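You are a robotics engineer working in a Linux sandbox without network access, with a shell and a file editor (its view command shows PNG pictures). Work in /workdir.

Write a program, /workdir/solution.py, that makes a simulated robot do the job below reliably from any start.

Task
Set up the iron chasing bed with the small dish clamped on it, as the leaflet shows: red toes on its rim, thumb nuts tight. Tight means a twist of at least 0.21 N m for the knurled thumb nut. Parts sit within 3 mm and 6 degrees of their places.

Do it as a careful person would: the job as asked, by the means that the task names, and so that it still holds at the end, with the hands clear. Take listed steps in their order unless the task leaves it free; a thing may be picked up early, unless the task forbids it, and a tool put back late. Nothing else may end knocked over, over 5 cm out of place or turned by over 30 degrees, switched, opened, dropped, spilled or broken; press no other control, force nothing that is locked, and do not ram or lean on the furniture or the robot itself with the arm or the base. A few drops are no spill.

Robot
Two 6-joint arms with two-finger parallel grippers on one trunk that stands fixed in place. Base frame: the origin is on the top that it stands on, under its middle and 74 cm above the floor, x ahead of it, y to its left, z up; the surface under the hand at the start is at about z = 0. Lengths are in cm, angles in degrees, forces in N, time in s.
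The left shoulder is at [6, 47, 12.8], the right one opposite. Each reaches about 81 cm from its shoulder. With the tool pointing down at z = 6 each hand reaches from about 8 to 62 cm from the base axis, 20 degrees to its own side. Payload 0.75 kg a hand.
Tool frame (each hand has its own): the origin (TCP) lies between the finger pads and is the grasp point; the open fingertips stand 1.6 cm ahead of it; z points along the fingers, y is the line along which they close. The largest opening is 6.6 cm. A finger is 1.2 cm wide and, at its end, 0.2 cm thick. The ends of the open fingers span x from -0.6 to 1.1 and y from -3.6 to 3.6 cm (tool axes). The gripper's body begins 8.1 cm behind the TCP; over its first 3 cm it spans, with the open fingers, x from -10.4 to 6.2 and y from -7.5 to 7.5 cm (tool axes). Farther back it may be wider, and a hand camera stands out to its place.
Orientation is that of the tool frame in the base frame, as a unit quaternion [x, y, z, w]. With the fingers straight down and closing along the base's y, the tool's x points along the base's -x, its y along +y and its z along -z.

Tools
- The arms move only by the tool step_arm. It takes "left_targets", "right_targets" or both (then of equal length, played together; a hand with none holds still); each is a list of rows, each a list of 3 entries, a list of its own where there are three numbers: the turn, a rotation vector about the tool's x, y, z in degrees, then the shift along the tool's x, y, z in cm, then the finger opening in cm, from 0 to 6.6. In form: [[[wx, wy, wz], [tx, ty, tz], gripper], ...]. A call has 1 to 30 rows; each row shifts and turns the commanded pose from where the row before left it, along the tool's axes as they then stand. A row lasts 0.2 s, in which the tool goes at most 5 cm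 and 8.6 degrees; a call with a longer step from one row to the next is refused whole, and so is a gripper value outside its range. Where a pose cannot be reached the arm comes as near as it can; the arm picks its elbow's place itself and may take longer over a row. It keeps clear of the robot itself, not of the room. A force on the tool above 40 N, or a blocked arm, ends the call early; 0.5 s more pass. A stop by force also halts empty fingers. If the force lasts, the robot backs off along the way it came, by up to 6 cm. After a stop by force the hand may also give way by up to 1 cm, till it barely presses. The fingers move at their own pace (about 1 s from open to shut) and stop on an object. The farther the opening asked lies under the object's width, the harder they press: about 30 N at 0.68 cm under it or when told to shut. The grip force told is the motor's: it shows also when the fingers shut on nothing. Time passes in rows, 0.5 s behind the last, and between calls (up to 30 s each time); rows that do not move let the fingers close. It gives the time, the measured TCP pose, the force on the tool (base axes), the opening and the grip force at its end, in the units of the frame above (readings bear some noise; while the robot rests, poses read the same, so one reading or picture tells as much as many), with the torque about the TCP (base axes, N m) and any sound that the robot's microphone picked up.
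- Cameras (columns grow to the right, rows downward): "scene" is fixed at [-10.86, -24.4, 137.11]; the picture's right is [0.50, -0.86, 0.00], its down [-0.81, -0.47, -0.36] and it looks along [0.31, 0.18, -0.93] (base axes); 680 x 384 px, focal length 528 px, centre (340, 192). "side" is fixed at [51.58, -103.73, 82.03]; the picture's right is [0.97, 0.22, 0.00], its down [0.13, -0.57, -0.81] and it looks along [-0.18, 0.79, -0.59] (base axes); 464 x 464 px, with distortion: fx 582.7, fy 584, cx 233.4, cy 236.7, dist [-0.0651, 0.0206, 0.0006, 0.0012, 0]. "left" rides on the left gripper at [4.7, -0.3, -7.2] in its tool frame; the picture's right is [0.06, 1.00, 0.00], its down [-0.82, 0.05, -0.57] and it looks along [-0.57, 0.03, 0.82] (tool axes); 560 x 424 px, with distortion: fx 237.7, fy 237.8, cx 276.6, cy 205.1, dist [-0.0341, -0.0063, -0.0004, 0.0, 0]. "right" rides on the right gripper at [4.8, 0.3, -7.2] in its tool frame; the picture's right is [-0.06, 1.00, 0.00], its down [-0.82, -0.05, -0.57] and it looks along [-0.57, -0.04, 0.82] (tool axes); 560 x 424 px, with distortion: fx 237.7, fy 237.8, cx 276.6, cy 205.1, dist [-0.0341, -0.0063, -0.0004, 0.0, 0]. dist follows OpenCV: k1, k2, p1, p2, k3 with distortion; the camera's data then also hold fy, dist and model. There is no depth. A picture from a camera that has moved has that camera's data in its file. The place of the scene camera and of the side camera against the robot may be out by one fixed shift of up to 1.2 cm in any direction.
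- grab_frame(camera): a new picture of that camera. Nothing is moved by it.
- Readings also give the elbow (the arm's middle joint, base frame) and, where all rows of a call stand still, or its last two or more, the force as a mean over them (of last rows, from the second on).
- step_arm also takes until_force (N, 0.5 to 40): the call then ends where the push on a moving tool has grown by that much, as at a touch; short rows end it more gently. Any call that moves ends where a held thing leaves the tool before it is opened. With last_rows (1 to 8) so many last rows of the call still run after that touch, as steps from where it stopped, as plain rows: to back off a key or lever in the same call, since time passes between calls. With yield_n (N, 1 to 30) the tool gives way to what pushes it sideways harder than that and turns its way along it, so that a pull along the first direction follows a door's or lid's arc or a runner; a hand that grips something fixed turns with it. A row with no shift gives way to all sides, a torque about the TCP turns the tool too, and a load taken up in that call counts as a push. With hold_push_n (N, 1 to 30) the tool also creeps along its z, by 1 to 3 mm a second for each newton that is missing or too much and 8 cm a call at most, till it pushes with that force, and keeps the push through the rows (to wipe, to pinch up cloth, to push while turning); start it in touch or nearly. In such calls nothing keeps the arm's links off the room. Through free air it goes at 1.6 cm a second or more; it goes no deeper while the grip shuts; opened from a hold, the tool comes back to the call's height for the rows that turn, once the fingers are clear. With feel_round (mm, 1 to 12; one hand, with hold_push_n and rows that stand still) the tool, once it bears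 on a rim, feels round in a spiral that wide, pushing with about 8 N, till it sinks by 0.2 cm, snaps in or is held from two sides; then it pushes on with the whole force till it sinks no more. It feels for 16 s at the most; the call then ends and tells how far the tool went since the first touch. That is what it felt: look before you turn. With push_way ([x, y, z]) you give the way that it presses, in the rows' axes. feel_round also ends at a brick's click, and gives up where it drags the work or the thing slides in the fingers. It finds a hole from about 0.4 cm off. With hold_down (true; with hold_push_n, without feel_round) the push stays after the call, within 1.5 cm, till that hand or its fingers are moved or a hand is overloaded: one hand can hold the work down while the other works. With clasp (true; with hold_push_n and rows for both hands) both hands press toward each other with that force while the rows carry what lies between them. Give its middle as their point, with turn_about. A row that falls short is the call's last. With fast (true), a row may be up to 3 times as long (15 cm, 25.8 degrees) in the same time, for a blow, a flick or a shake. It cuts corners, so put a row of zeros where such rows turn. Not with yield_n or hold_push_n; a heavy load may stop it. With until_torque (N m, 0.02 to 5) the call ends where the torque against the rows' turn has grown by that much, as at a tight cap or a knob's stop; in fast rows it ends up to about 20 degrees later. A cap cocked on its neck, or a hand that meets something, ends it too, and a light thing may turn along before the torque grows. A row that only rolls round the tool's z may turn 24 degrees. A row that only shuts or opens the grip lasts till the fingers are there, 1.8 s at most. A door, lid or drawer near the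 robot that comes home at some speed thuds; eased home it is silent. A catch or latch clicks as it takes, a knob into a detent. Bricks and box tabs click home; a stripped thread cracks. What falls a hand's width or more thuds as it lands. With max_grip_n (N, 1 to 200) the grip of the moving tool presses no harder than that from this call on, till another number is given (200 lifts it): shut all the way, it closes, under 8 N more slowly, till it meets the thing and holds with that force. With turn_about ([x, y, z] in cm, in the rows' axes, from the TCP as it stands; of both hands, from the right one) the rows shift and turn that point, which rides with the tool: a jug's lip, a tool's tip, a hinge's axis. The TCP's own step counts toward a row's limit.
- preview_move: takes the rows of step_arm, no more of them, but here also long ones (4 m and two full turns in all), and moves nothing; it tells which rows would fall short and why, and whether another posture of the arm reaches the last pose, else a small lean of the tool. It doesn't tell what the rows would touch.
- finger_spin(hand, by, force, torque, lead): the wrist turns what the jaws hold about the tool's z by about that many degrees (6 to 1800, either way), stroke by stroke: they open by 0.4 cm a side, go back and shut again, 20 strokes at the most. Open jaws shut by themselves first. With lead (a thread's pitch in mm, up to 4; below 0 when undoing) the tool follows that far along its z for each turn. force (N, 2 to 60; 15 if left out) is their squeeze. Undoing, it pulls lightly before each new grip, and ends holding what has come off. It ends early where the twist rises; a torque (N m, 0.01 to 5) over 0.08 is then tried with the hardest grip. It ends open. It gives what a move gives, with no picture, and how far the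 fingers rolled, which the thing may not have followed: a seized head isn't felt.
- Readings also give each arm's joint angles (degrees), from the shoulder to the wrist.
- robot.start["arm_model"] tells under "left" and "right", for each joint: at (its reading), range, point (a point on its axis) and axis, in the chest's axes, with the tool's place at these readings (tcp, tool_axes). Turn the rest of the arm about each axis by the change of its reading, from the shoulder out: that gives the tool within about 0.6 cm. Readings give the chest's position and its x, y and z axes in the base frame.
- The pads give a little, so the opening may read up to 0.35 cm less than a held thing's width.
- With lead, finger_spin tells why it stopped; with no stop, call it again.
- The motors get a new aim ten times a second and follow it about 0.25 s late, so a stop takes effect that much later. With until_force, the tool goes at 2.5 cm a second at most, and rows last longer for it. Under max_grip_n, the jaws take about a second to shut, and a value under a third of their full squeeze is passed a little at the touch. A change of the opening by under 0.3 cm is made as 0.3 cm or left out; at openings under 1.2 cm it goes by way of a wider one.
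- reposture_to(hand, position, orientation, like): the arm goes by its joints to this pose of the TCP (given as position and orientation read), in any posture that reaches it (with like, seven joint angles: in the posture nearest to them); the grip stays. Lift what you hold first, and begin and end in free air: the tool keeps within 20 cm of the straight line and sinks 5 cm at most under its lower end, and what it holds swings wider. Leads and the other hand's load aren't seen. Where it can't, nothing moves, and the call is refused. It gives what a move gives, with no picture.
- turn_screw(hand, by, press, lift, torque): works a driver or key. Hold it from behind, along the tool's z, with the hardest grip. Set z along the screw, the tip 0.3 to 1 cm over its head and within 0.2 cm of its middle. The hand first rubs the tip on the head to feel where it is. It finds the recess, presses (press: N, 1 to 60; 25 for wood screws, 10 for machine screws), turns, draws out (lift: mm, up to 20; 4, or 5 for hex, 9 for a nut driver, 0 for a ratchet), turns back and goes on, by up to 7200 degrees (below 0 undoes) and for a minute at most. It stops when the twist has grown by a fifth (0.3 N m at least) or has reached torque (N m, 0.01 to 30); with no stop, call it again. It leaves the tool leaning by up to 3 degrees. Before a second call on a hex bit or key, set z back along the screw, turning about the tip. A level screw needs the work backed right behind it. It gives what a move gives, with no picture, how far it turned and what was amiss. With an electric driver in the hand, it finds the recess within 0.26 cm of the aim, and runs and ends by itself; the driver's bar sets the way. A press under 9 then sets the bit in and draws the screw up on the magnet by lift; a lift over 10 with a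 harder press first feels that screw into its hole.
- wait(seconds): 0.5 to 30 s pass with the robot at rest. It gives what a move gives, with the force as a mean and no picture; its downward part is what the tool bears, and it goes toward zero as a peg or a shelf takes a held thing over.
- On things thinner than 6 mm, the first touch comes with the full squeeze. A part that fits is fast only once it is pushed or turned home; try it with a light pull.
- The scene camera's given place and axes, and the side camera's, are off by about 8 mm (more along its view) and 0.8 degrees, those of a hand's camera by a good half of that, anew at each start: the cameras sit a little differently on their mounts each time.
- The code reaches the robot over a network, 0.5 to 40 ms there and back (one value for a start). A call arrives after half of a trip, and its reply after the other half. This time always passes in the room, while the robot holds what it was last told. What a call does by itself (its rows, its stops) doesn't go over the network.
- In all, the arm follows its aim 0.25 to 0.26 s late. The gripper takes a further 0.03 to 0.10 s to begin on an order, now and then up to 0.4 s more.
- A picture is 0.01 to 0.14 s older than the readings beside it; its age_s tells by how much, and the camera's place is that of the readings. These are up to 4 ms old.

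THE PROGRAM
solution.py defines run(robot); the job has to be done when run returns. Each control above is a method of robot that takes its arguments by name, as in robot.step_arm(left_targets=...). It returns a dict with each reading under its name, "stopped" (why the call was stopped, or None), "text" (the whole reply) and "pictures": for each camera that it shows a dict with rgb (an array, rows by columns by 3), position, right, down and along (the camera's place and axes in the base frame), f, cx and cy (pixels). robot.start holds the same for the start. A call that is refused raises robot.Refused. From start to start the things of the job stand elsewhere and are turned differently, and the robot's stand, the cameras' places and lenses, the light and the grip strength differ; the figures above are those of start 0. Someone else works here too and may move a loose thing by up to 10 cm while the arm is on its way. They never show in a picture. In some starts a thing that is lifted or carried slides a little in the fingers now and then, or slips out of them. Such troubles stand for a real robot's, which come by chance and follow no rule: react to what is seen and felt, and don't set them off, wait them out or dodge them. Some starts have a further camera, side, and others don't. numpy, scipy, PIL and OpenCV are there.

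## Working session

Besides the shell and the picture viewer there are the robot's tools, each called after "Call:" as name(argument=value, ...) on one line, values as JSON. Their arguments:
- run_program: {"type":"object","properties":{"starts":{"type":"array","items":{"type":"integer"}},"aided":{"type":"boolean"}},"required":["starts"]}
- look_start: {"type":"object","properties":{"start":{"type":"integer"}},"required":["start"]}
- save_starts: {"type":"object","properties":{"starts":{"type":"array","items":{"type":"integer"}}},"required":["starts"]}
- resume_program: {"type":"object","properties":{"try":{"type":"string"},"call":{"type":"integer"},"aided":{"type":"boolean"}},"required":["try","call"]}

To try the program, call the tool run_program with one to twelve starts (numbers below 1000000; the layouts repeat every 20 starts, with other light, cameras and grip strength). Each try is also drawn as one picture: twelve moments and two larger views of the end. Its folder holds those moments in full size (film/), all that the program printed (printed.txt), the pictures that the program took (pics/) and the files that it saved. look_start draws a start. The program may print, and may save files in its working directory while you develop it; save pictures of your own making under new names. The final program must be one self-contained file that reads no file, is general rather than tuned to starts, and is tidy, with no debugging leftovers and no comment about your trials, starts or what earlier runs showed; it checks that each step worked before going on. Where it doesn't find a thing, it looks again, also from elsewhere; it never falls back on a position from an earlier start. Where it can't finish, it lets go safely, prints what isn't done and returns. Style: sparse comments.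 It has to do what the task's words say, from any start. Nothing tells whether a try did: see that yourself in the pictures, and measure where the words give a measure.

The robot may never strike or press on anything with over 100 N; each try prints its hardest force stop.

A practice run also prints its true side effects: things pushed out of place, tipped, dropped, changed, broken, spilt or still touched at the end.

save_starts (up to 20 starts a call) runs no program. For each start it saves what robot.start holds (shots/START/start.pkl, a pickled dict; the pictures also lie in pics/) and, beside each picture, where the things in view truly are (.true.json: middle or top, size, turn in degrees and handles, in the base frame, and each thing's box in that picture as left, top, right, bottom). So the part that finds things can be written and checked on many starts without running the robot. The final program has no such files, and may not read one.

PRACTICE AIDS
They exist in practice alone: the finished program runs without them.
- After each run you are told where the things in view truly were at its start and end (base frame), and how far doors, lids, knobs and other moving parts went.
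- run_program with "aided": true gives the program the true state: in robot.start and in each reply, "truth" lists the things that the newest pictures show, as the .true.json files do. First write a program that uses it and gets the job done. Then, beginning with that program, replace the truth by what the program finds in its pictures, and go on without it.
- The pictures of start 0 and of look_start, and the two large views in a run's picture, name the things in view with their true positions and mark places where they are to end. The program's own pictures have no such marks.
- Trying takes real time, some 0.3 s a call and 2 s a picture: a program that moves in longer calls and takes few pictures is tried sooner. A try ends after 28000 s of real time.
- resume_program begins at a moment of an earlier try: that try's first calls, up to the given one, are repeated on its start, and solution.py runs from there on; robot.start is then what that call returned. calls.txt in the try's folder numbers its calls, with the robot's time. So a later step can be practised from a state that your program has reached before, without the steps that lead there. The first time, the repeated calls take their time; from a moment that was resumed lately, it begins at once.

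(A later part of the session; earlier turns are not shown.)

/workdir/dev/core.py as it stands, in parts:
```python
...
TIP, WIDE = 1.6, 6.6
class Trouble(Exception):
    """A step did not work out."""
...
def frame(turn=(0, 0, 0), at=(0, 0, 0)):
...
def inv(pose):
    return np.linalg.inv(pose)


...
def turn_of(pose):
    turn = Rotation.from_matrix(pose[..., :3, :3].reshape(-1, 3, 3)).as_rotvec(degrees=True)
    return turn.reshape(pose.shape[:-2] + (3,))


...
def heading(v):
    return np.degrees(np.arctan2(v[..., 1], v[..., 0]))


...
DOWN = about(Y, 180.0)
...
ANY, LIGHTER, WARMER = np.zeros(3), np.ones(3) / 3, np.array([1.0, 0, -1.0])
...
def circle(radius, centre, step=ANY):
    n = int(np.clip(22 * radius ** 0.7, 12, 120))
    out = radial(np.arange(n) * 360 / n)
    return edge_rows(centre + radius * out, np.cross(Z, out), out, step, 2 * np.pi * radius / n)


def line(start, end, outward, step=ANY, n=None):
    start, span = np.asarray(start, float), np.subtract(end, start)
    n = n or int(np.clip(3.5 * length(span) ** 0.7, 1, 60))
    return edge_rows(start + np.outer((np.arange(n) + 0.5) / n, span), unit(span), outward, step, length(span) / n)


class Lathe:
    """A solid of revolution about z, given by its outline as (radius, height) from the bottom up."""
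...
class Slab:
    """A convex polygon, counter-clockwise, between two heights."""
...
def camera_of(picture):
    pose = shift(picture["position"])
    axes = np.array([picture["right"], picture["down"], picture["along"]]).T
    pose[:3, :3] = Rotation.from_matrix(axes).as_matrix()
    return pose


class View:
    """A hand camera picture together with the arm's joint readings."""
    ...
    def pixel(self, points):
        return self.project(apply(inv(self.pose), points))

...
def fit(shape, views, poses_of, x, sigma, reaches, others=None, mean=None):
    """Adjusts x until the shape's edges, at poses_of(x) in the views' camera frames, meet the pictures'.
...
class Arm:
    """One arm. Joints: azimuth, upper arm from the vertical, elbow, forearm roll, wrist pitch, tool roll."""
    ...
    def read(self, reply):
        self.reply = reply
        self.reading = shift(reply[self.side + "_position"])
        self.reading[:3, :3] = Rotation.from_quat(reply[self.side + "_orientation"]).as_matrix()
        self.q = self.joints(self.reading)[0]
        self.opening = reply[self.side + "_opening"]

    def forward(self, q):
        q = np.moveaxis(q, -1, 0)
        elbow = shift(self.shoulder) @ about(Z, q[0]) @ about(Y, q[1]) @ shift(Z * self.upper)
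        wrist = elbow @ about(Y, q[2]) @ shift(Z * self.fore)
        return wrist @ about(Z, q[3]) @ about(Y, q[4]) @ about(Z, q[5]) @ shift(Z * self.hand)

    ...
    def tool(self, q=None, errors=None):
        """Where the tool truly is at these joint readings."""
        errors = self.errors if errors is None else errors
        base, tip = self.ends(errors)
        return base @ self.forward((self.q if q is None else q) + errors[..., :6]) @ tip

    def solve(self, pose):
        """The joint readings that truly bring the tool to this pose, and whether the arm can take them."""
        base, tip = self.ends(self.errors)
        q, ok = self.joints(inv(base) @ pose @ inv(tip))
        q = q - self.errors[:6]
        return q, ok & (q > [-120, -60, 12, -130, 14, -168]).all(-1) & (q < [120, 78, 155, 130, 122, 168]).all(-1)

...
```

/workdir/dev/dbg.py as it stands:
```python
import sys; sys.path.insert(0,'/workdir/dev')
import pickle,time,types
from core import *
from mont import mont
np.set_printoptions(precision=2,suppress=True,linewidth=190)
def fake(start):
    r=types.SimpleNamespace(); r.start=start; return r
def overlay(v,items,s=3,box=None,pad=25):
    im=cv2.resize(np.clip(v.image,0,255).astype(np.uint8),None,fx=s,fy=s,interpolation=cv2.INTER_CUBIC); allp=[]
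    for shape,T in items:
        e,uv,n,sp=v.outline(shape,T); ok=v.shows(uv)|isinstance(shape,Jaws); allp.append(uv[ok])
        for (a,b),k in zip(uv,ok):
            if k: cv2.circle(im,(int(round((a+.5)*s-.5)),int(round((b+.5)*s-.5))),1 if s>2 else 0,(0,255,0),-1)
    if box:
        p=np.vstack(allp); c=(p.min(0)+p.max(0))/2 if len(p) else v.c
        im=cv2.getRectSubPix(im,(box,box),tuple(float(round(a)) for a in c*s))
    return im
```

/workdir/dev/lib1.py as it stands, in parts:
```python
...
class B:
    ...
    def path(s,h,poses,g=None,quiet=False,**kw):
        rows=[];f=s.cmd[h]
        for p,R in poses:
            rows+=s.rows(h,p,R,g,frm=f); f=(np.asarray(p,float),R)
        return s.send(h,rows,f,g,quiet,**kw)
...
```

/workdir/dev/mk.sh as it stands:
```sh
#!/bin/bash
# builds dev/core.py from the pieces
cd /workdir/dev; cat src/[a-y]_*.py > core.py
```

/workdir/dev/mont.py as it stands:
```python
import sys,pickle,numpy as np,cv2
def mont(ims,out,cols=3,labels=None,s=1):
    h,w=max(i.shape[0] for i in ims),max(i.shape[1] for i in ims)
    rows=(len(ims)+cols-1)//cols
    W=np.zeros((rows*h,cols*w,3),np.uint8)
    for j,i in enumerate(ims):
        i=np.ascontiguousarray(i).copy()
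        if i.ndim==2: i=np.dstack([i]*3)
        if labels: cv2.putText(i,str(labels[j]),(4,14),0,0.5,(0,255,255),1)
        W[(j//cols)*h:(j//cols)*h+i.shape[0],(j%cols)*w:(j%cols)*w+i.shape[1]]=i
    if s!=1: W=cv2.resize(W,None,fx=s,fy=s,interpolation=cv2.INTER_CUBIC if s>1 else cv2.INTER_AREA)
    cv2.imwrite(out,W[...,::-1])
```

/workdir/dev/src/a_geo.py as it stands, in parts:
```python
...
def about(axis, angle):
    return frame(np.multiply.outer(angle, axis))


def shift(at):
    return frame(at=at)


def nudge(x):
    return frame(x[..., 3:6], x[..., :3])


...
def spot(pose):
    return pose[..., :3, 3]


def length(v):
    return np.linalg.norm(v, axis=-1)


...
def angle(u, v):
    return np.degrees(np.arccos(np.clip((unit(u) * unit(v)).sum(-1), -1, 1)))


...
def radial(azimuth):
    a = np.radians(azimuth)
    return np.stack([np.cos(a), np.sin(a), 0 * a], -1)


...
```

View /tmp/m.png

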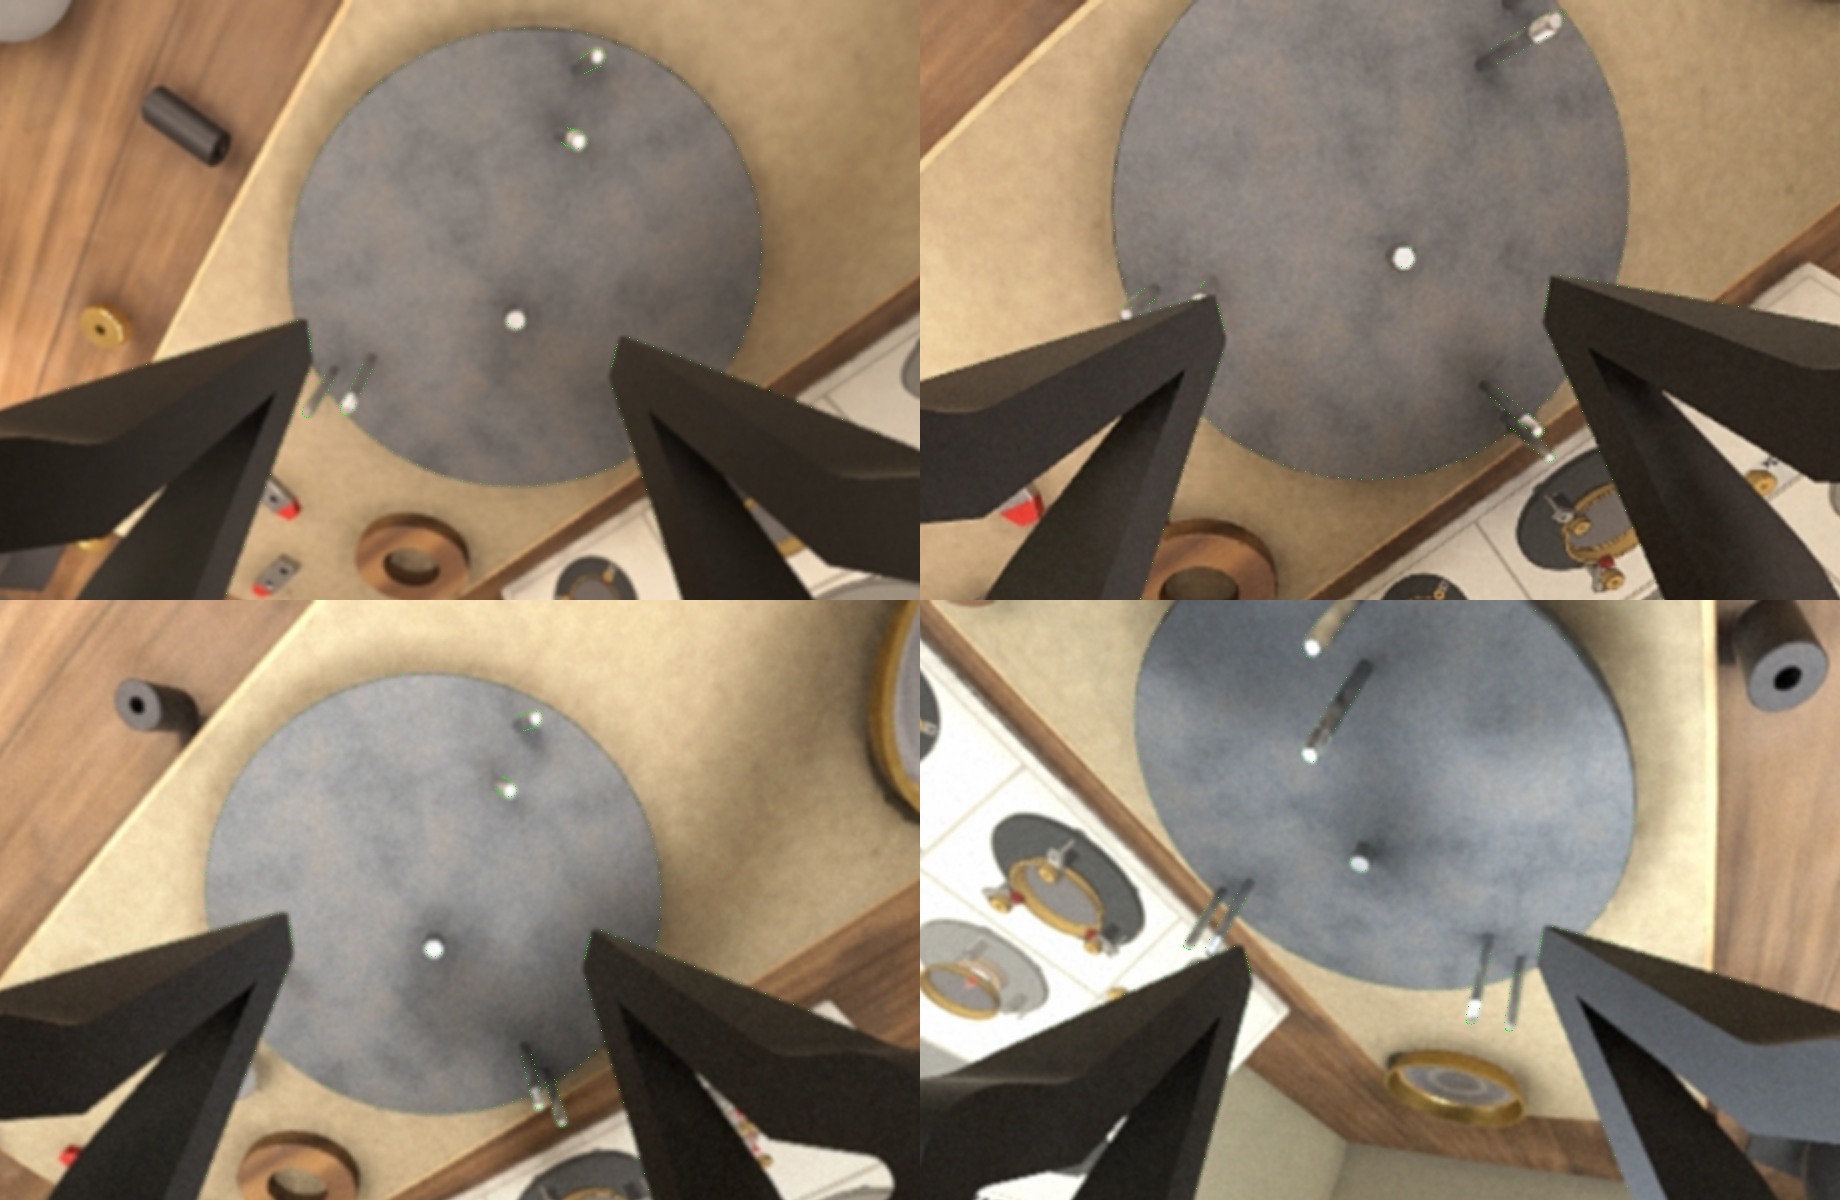

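```bash
cd /workdir; cat > /tmp/a.py <<'E'
import sys; sys.path.insert(0,'/workdir/dev')
from dbg import *
C=pickle.load(open('/tmp/cal.pkl','rb')); ims=[];lab=[]
for run,s in(('005_start2',2),('005_start4',4)):
    S=pickle.load(open(f'/workdir/shots/{s}/start.pkl','rb')); L=pickle.load(open(f'/workdir/runs/{run}/log.pkl','rb'))
    tb=np.array([t for t in L[0][4] if 'bed' in t['name']][0]['centre'])
    for i,l in enumerate(L):
        if not any(k in l[0] for k in('nut','stake')): continue
        a=Arm(fake(S),l[1]); a.errors,a.mount,bed=C[s,l[1]]; v=View(a,l[3],6.6)
        T=[t for t in l[4] if t['name']==l[0]]; t=min(T,key=lambda t:length(np.array(t['centre'])-l[2][l[1]+'_position']))
        c=np.array(t['centre'])+(spot(bed)-tb)*[1,1,0]; uv=v.pixel(c[None])[0]; r=40 if 'nut' in l[0] else 56
        im=cv2.getRectSubPix(l[3]['rgb'],(2*r,2*r),tuple(np.round(uv)+.5)); ims.append(cv2.resize(im,(360,360),interpolation=cv2.INTER_CUBIC)); lab.append(f"{s}:{i} {t['tilt']}")
mont(ims,'/tmp/m.png',cols=5,labels=lab)
E
python3 /tmp/a.py
```

```text
(no output)
```

View /tmp/m.png

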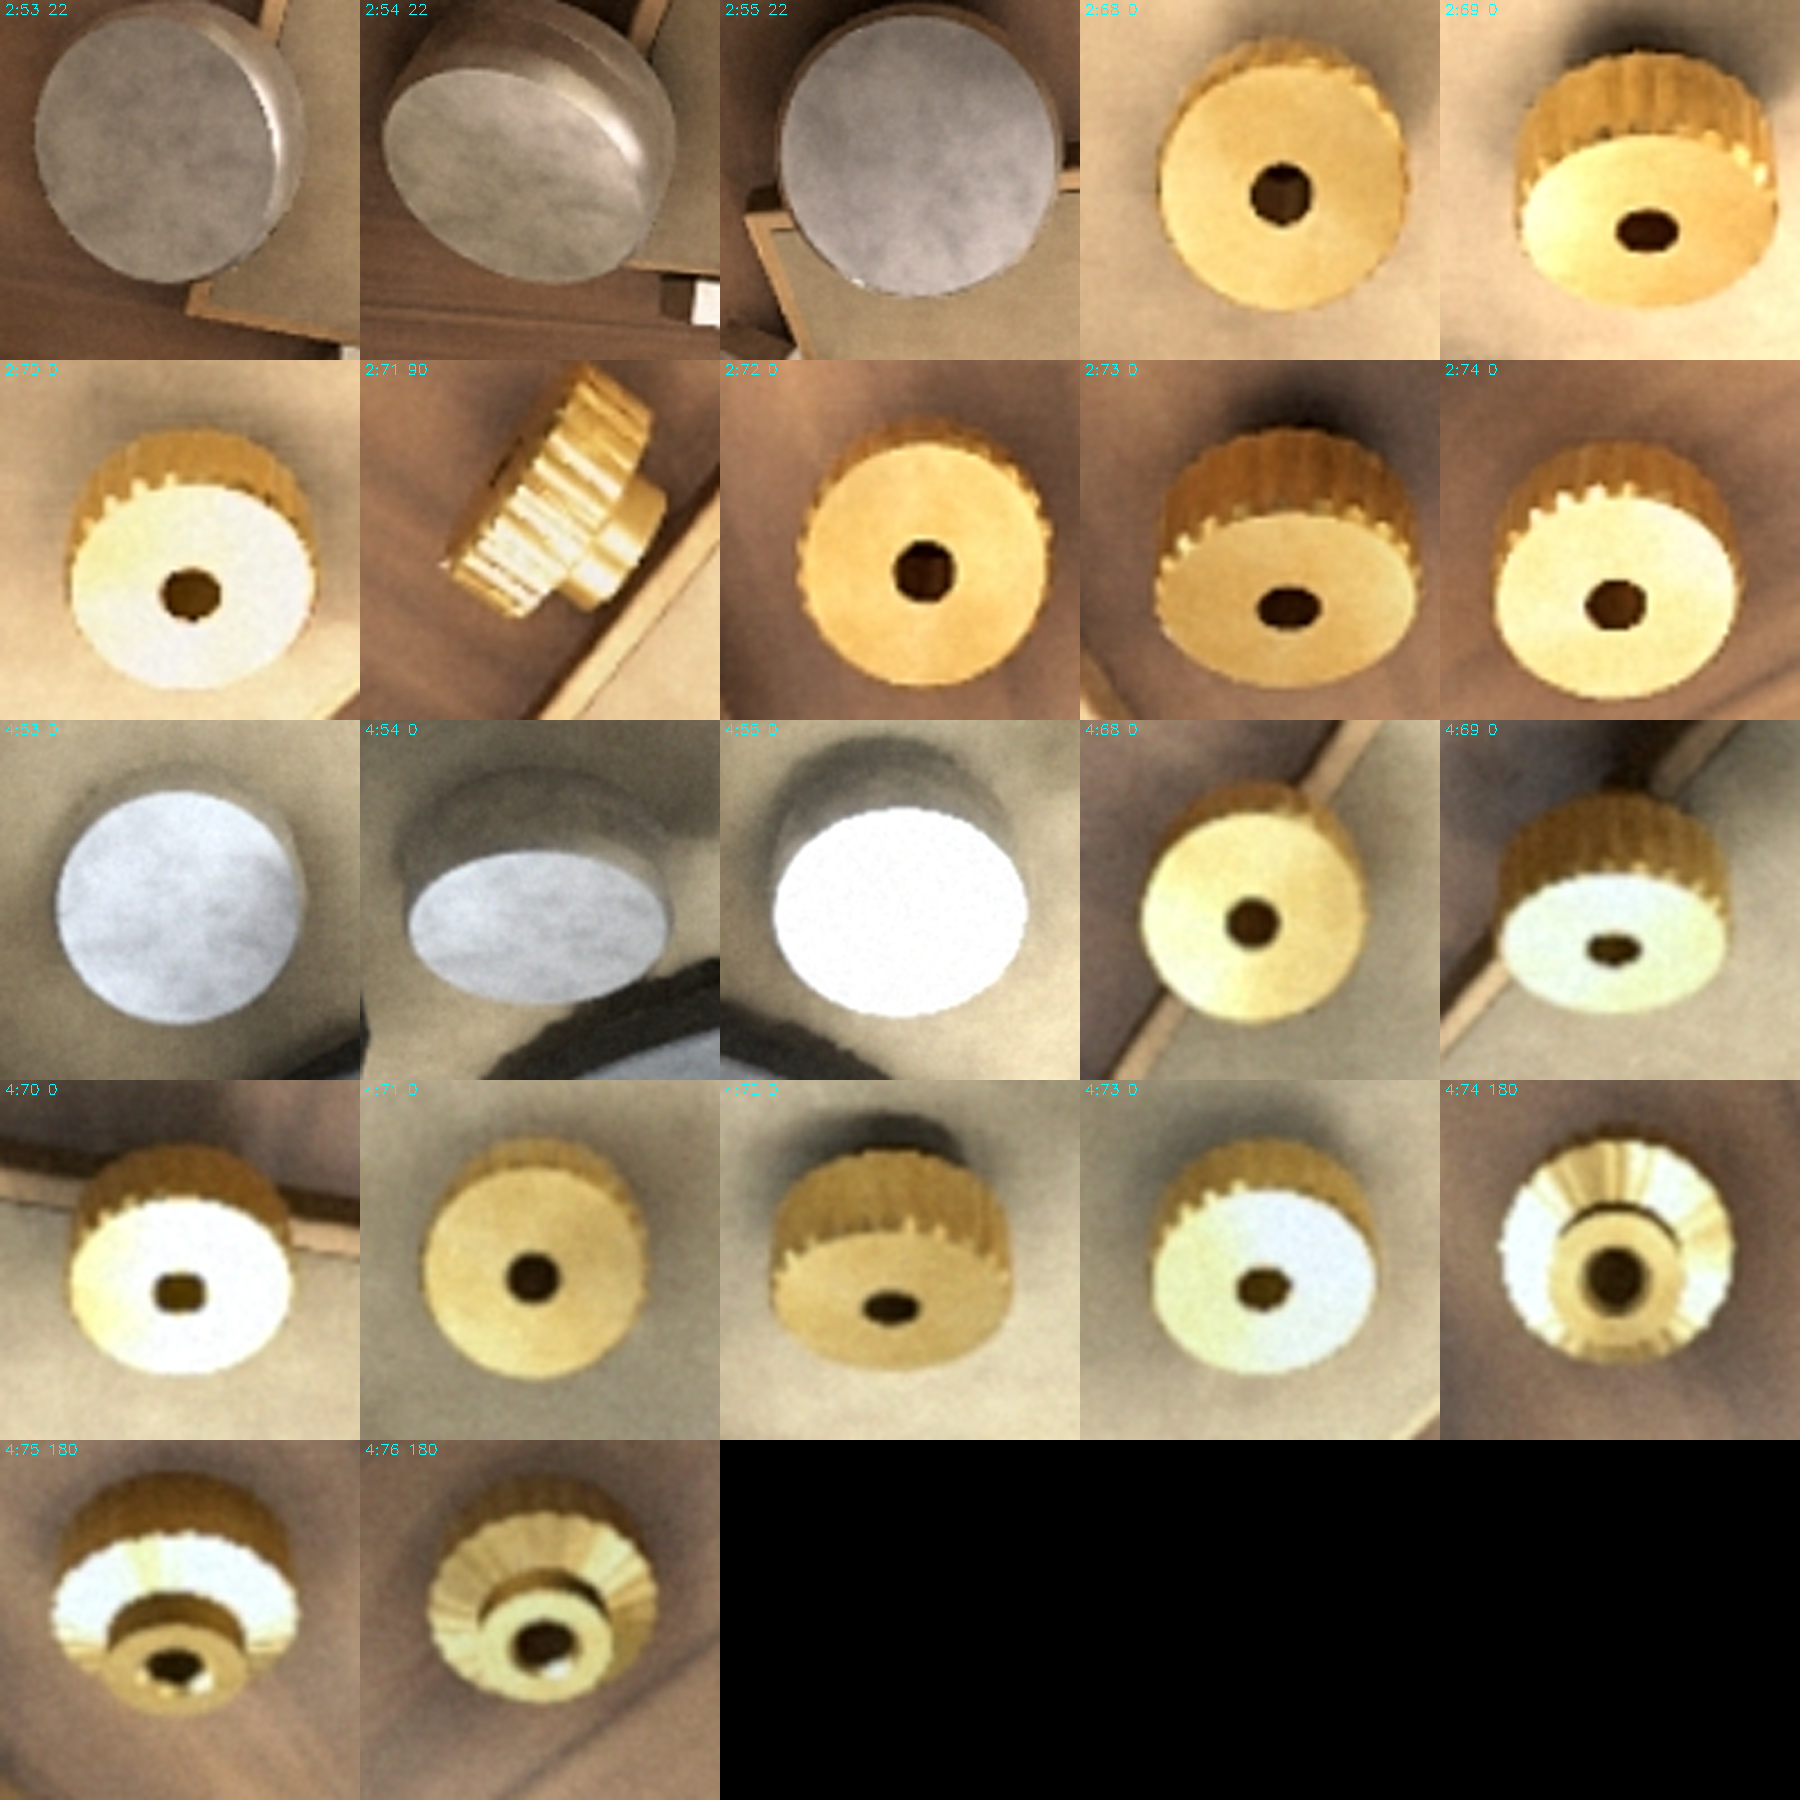

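```bash
cd /workdir; cat > /tmp/dims.py <<'E'
import sys; sys.path.insert(0,'/workdir/dev')
from dbg import *
C=pickle.load(open('/tmp/cal.pkl','rb')); G={}
for run,s in(('005_start2',2),('005_start4',4)):
    S=pickle.load(open(f'/workdir/shots/{s}/start.pkl','rb')); L=pickle.load(open(f'/workdir/runs/{run}/log.pkl','rb'))
    tb=np.array([t for t in L[0][4] if 'bed' in t['name']][0]['centre'])
    for i,l in enumerate(L):
        if l[0] in('bed','scene'): continue
        a=Arm(fake(S),l[1]); a.errors,a.mount,bed=C[s,l[1]]; v=View(a,l[3],6.6)
        T=[t for t in l[4] if t['name']==l[0]]; t=min(T,key=lambda t:length(np.array(t['centre'])-l[2][l[1]+'_position']))
        c=np.array(t['centre'])+(spot(bed)-tb)*[1,1,0]
        G.setdefault((l[0].split()[-1],s,tuple(t['centre'])),[c,t,[]])[2].append(v)
def mk(kind,d):
    if kind=='stake': return Lathe([(2.2,-.8),(2.2,d[1]),(d[0],.8)],[(d[0],.8),(2.2,-.8)])
    if kind=='ring': return Lathe([(d[0],-.8),(d[0],.8)],[(d[0],.8),(d[0],-.8),(d[1],.8),(d[1],-.8)],d[1])
    if kind=='pillar': return Lathe([(d[0],-1.8),(d[0],1.8)],[(d[2],1.8),(d[2],-1.8),(d[1],1.8,LIGHTER),(d[1],-1.8,LIGHTER)],0,LIGHTER)
    if kind=='nut': return Lathe([(d[0],-.85),(d[0],d[1]),(d[2],d[3]),(d[2],.75),(d[4],.85)],[(d[4],.85),(d[2],d[3]),(d[0],-.85),(d[0],d[1]),(d[5],.85,LIGHTER),(d[5],-.85,LIGHTER)])
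    if kind=='dish': return Lathe([(d[0],-1),(d[1],d[4]),(d[1],1)],[(d[1],1),(d[2],1),(d[0],-1)],d[3])
    if kind=='finger':
        marks=[circle(d[0],np.array([x,0,z]),LIGHTER) for x in(d[1],d[1]+2.5) for z in(-.45,.45)]+[line((d[2],-1,z),(d[2],1,z),X,WARMER) for z in(-.45,.45)]
        return Slab([(-2.85,-d[4]),(d[2],-d[4]),(2.85,-d[3]),(2.85,d[3]),(d[2],d[4]),(-2.85,d[4])],-.45,.45,marks)
D=dict(stake=[2.,.5],ring=[4.5,2.33],pillar=[1,.35,1],nut=[.75,-.35,1.37,-.2,1.29,.32],dish=[6.3,7.3,6.95,6.9,.8],finger=[.36,-1.85,1.5,.5,1.])
def refit(sh,vs,T,reaches,sig=[.5]*3+[8]*3):
    cams=inv(np.array([v.pose for v in vs]))
    x,s,am,cov=fit(sh,vs,lambda x:cams@(T@nudge(x))[:,None],np.zeros(6),sig,reaches); return T@nudge(x),s,am
ims=[];lab=[];P={}
for kind in D:
    d=np.array(D[kind],float); inst=[]
    for (k,s,_),(c,t,vs) in G.items():
        if k!=kind: continue
        sh=mk(kind,d); H=[shift(c)@about(radial(a),t['tilt'])@about(Z,t['yaw']+f) for a in(range(0,360,15) if 0<t['tilt']<180 else[0]) for f in((0,180) if kind=='finger' else(0,))]
        R=[refit(sh,vs,T,(8,6,4,2,2)) for T in H]; T,sc,am=max(R,key=lambda r:r[1]); inst.append([vs,T,c,t,s])
    def tot(d):
        sh=mk(kind,d); return np.mean([refit(sh,i[0],i[1],(2,1.5))[1] for i in inst if len(i[0])>1])
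    best=tot(d)
    for st in(.16,.08,.04,.02,.01):
        for j in range(len(d)):
            for sg in(1,-1):
                while True:
                    e=d.copy(); e[j]+=sg*st
                    if abs(e[j]-D[kind][j])>(.7 if kind=='dish' else .2): break
                    sc=tot(e)
                    if sc>best+1e-4: best,d=sc,e
                    else: break
    print(kind,d,best); sh=mk(kind,d)
    for vs,T,c,t,s in inst:
        T,sc,am=refit(sh,vs,T,(3,2,2)); print('   ',s,c,spot(T)-c,'tilt',t['tilt'],round(angle(T[:3,2],Z),1),round(sc,2),len(vs))
        v=vs[min(1,len(vs)-1)]; sz=dict(ring=2,dish=1,stake=3,finger=3).get(kind,4); ims.append(overlay(v,[(sh,inv(v.pose)@T)],s=sz,box=380)); lab.append(kind)
        P[kind,s,tuple(c)]=(T,[ (v.arm.side,v.q) for v in vs])
mont(ims,'/tmp/m.png',cols=5,labels=lab)
E
time python3 /tmp/dims.py
```

```text
stake [2.05 0.35] 0.6090130958646154
    2 [ 43.76 -36.54   1.5 ] [-0.38 -0.27 -0.1 ] tilt 22 21.6 0.7 3
    4 [34.67 -8.89  1.8 ] [ 0.03  0.02 -0.01] tilt 0 0.8 0.52 3
ring [4.46 2.27] 0.48984218031616295
    2 [ 40.66 -18.04   1.8 ] [-0.21 -0.16  0.02] tilt 0 0.8 0.5 3
    4 [ 44.97 -12.69   1.8 ] [-0.03  0.02  0.01] tilt 0 0.7 0.49 3
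pillar [0.99 0.32 0.98] 0.6209005075442467
    2 [15.56 11.66  1.8 ] [ 0.03  0.12 -0.04] tilt 0 0.3 0.47 3
    2 [13.66 -1.64  0.9 ] [-0.01  0.14 -0.02] tilt 90 89.5 0.59 3
    2 [15.76 25.86  1.8 ] [ 0.09  0.1  -0.01] tilt 0 0.4 0.62 1
    4 [19.37  4.41  1.8 ] [ 0.07 -0.05 -0.04] tilt 0 0.2 0.64 3
    4 [19.97 41.91  2.8 ] [0.01 0.03 0.05] tilt 0 0.5 0.72 1
    4 [20.87 23.61  2.8 ] [-0.01 -0.01 -0.02] tilt 0 0.5 0.77 3
nut [ 0.77 -0.39  1.39 -0.16  1.31  0.33] 0.6182076224371369
    2 [ 20.86 -22.64   1.9 ] [-0.27  0.12 -0.06] tilt 0 0.4 0.65 3
    2 [ 19.26 -36.94   1.3 ] [ 0.27  0.27 -0.97] tilt 90 84.8 0.37 1
    2 [ 13.96 -15.54   0.9 ] [-0.25  0.22 -0.02] tilt 0 0.8 0.68 3
    4 [ 26.97 -30.59   1.9 ] [ 0.04 -0.04 -0.06] tilt 0 0.8 0.6 3
    4 [ 25.87 -12.19   1.9 ] [ 0.03 -0.05 -0.08] tilt 0 0.3 0.62 3
    4 [ 16.97 -20.59   0.9 ] [ 0.02 -0.04 -0.09] tilt 180 179.1 0.53 3
dish [6.44 7.35 6.83 6.64 0.63] 0.5667168394300406
    2 [28.46 32.16  2.  ] [0.14 0.09 0.04] tilt 0 0.5 0.55 3
    4 [41.57 37.61  2.  ] [-0.02  0.08  0.08] tilt 0 0.3 0.58 3
finger [ 0.37 -1.95  1.68  0.49  0.98] 0.6821733125939935
    2 [ 28.56 -20.04   1.5 ] [-0.25 -0.04 -0.06] tilt 0 0.4 0.79 3
    2 [ 50.46 -25.44   0.5 ] [ 0.22 -0.1  -0.97] tilt 0 24.1 0.66 1
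    2 [ 51.36 -23.64   0.5 ] [-0.22 -0.34 -0.16] tilt 0 2.6 0.69 2
    2 [ 33.66 -29.04   1.5 ] [-0.29 -0.12 -0.11] tilt 0 0.7 0.77 3
    4 [ 34.97 -24.89   1.5 ] [ 0.04  0.06 -0.17] tilt 0 1.9 0.56 3
    4 [ 45.87 -22.19   1.5 ] [ 0.08  0.01 -0.1 ] tilt 0 2.4 0.59 3
    4 [ 39.07 -29.19   1.5 ] [ 0.09 -0.01 -0.16] tilt 0 0.8 0.67 3
real	0m6.640s
user	0m6.459s
sys	0m0.305s
```

View /tmp/m.png

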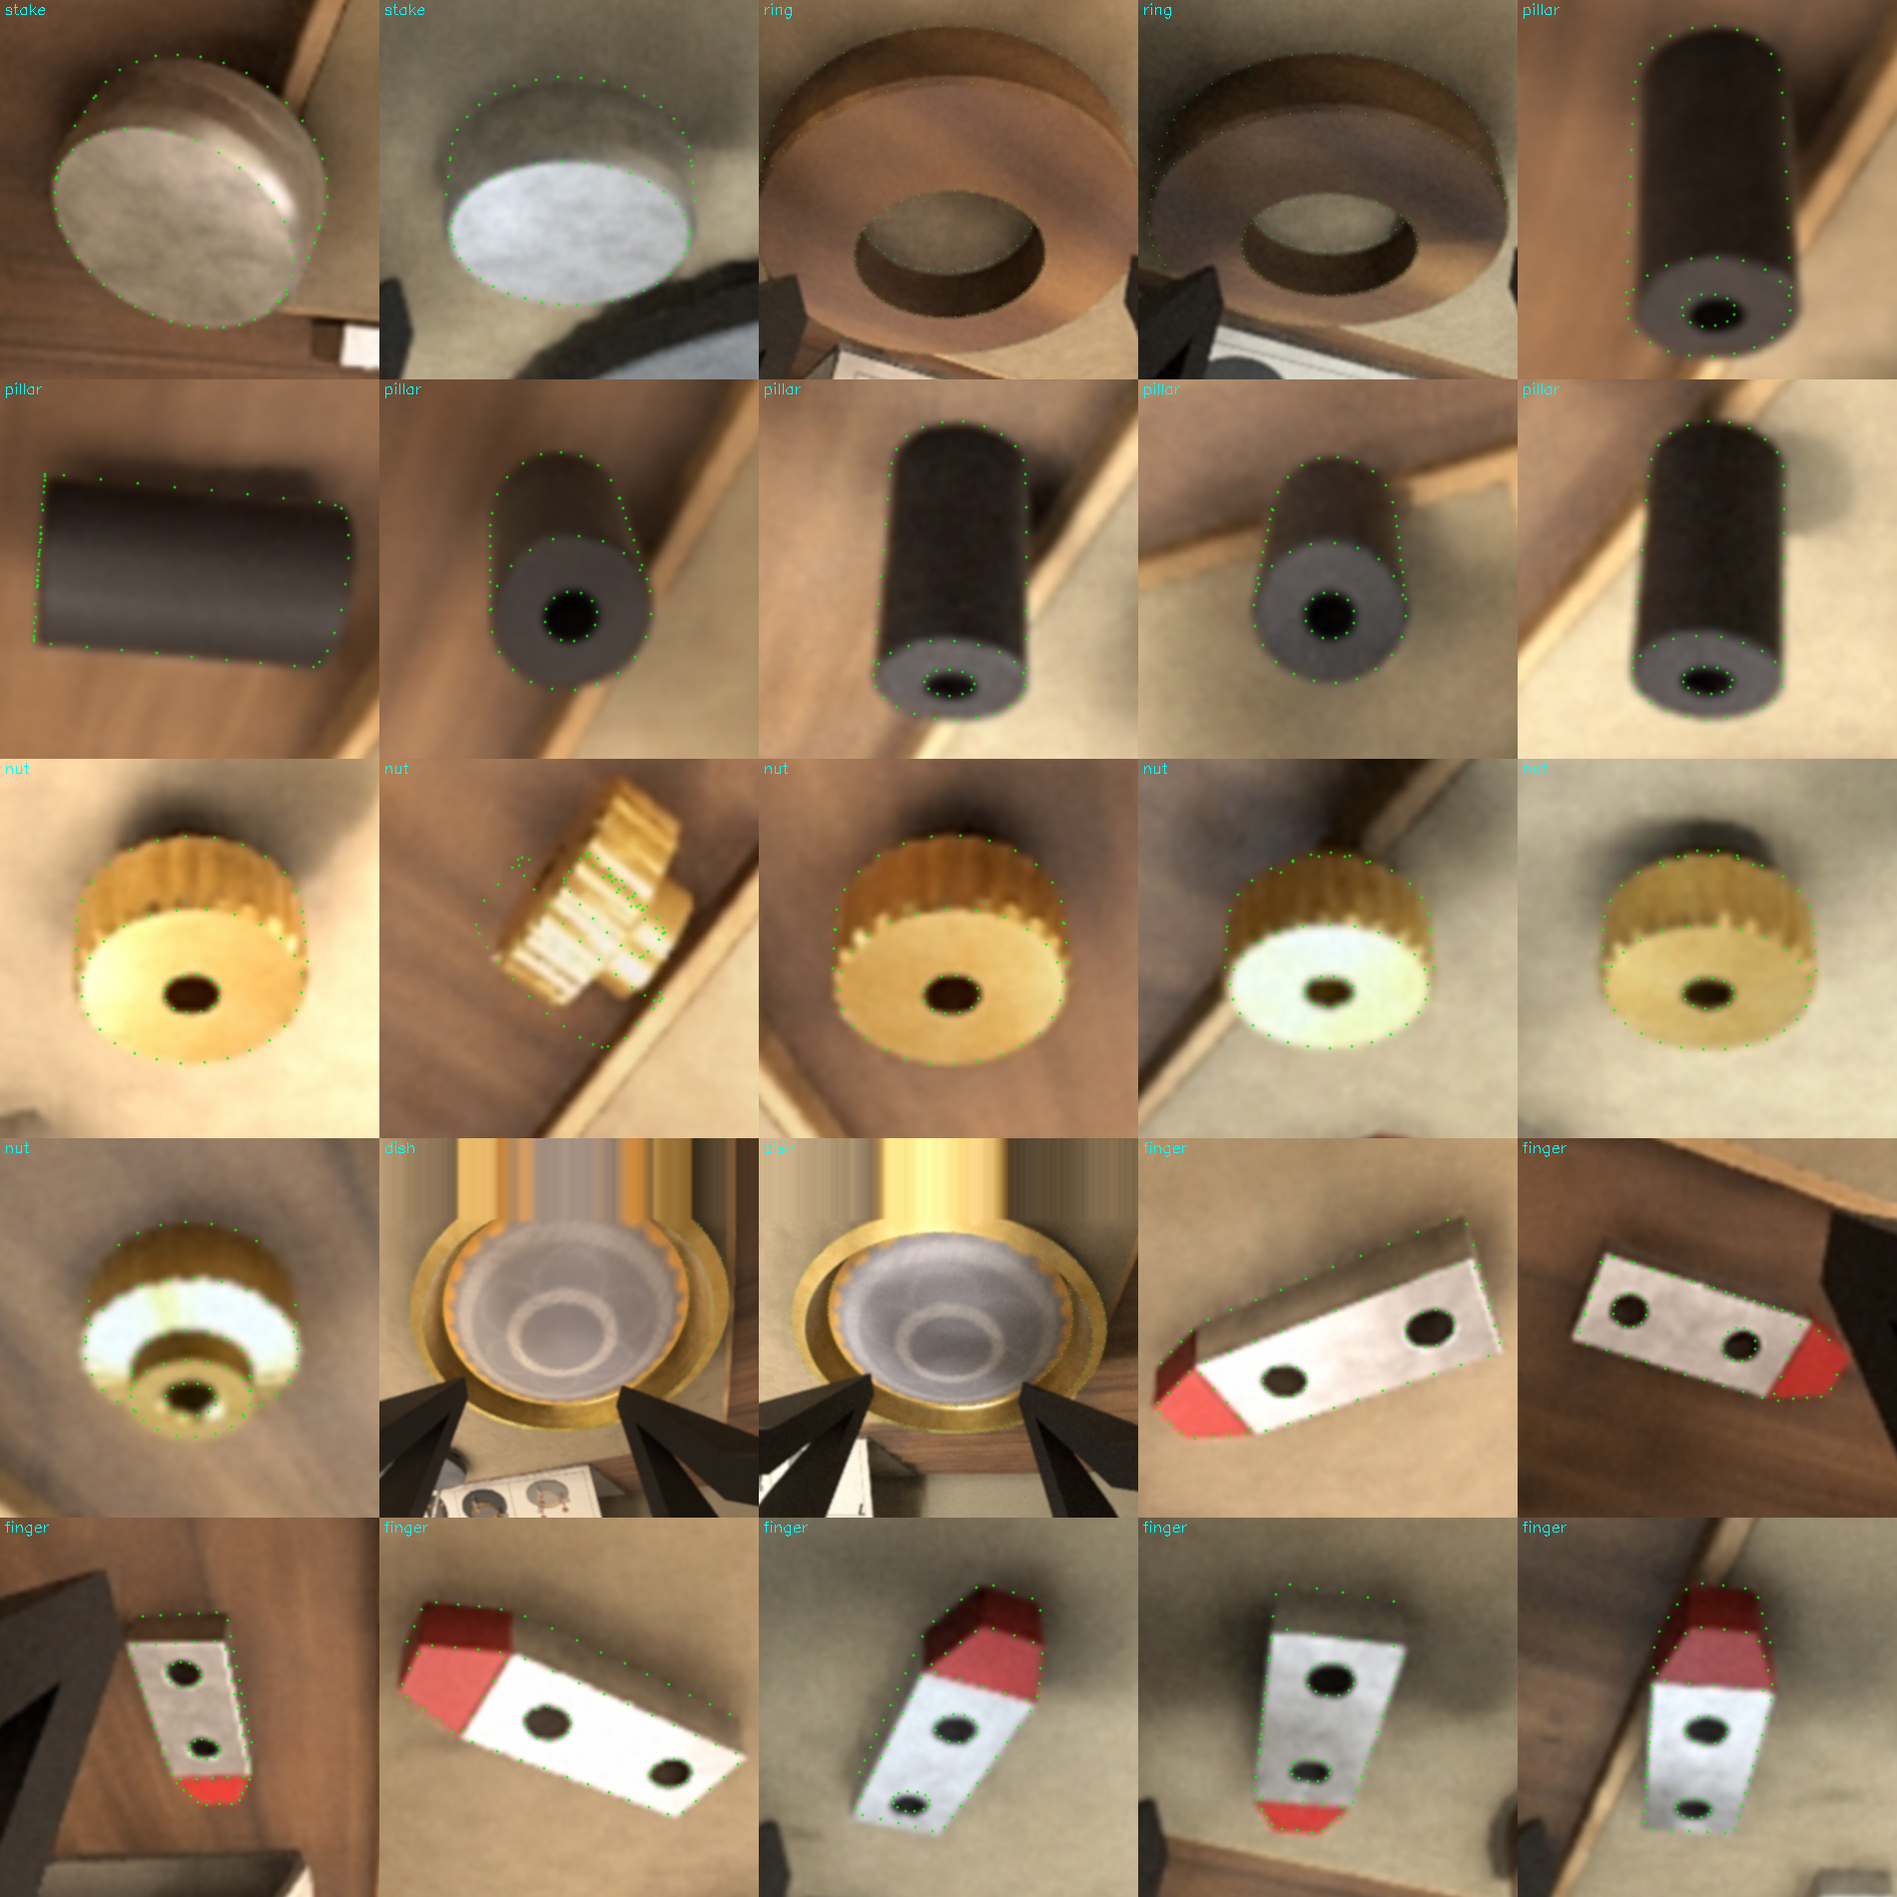

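```bash
cd /workdir/dev/src
cat >> d_arm.py <<'E'
    def send(self, aims, **options):
        rows = []
        for aim in aims:
            step = inv(self.aim) @ aim
            n = int(max(length(spot(step)) / 4.8, length(turn_of(step)) / 8.3)) + 1
            part = frame(turn_of(step) / n)
            rows += [[turn_of(part).tolist(), (spot(step) / n @ np.linalg.matrix_power(part, i)[:3, :3]).tolist(), self.grip]
                     for i in range(n)]
            self.aim = aim
        for i in range(0, len(rows), 30):
            self.read(self.robot.step_arm(**{self.side + "_targets": rows[i:i + 30]}, **options))
            if self.reply["stopped"] or "out of reach" in self.reply["text"]:
                self.forget_aim()
                raise Trouble(f"the {self.side} arm was stopped: {self.reply['stopped'] or 'out of reach'}")

    def forget_aim(self):
        self.aim = self.reading
        self.doubt[:, 0, 0] += self.band[:, 1] ** 2

    def follow(self, path, speed=3.5, free=True):
        """Runs through joint readings, leading each joint by its friction, and then eases off."""
        path = np.vstack([self.q, path])
        poses = self.forward(path)
        steps = inv(poses[:-1]) @ poses[1:]
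        clock = np.r_[0, np.cumsum(np.maximum(length(spot(steps)) / speed, length(turn_of(steps)) / 6.5) + 1e-6)]
        n = int(clock[-1] + (2.6 if clock[-1] > 0.5 else 1))
        pace = np.minimum(np.minimum(np.arange(n), np.arange(n)[::-1]) + 1, 2.5)
        start, at, way, aims = self.q, self.q, np.zeros(6), []
        for tick in np.cumsum(pace) / pace.sum() * clock[-1]:
            q = np.array([np.interp(tick, clock, joint) for joint in path.T])
            moves = abs(q - at) > [0.02, 0.02, 0.03, 0.05, 0.05, 0.12]
            at, way = np.where(moves, q, at), np.where(moves, np.sign(q - at), way)
            aims.append(at + self.band[:, 0] + way * self.band[:, 1])
        self.send(self.forward(np.array(aims + aims[-1:] * 2 + [at + self.band[:, 0]])))
        self.doubt += np.diag([4e-4, 1e-4]) + np.diag([2e-5, 4e-6]) * min(abs(at - start)[:3].sum(), 60) ** 2
        for j in np.flatnonzero(way * free):
            stuck = (self.q[j] - start[j]) / (at[j] - start[j] + 1e-9) < 0.3 and abs(at[j] - start[j]) < 0.5
            surprise = np.clip(at[j] - self.q[j] + 0.15 * stuck * way[j] * self.band[j, 1], -1.2, 1.2)
            h = np.array([1, way[j]])
            gain = self.doubt[j] @ h / (h @ self.doubt[j] @ h + 0.04 ** 2)
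            self.band[j] += gain * surprise
            self.band[j, 1] = np.clip(self.band[j, 1], 0.05, 2.5)
            self.doubt[j] -= np.outer(gain, h @ self.doubt[j])

    def line(self, start, end):
        """Joint readings along a straight way of the tool."""
        step = inv(start) @ end
        n = int(max(length(spot(step)) / 0.8, length(turn_of(step)) / 3)) + 1
        share = np.linspace(0, 1, n + 1)[1:, None]
        return self.solve(start @ frame(share * turn_of(step), share * spot(step)))

    def slide(self, pose, speed=1.0, free=True):
        path, ok = self.line(self.tool(), pose)
        if not ok[-1]:
            raise Trouble(f"the {self.side} arm cannot reach that far")
        self.follow(path, speed, free)

    def settle(self, pose, within=0.04, tries=8):
        for _ in range(tries):
            error = inv(pose) @ self.tool()
            if length(spot(error)) < within and length(turn_of(error)) < 0.4 + 4 * within:
                break
            self.slide(pose)

    def set_grip(self, opening, **options):
        rows = 2 + int(abs(opening - self.opening) / 1.5)
        self.grip = float(np.clip(opening, 0, WIDE))
        self.send([self.aim] * rows, **options)

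E
../mk.sh; cd /workdir
cat > /tmp/run1.py <<'E'

import pickle,time
np.set_printoptions(precision=2,suppress=True,linewidth=190)
def joint_move(a,T):
    q,ok=a.solve(T); assert ok
    a.follow(a.q+np.linspace(0,1,20)[1:,None]*(q-a.q))
def run(robot):
    A={h:Arm(robot,h) for h in('left','right')}
    rng=np.random.default_rng(0)
    for h,sg in(('right',-1),('left',1)):
        a=A[h]
        joint_move(a,shift([34,30*sg,26])@about(Z,-20*sg)@DOWN)
        for i in range(8):
            p=np.array([rng.uniform(18,42),sg*rng.uniform(0,15)+(-12 if sg<0 else 0),rng.uniform(13,16)]); az=heading(p-a.shoulder)
            T=shift(p)@about(Z,az+rng.uniform(-80,80))@about(Y,rng.uniform(-15,15))@DOWN
            if not a.solve(T)[1]: continue
            joint_move(a,T); s=f'{h} {p} q{a.q[:3]}'
            for k in range(5):
                e=(spot(a.tool())-p)*10; s+=f'\n    {e} {a.q-a.solve(T)[0]}'
                if length(e)<.3: break
                a.slide(T)
            print(s,'\n  band',a.band.T.ravel(),'F',a.reply[h+'_force'])
            r=a.reading.copy()
            if i%2==0:
                pic=robot.grab_frame(camera=h)['pictures'][h]; m=inv(r)@camera_of(pic); print('  mount',np.round(spot(m),3),turn_of(m))
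            a.read(robot.wait(seconds=5)); print('  drift',(spot(a.reading)-spot(r))*10)
            s='  down'
            for dz in(-.5,-1.,-3.):
                T=shift([0,0,dz])@T; a.slide(T); s+=f' {(spot(a.tool())-spot(T))*10}'
            print(s); a.slide(shift([0,0,5])@T,3)
        joint_move(a,shift([36,42*sg,24])@DOWN)
E
cat dev/core.py /tmp/run1.py > solution.py
```

```text
(no output)
```

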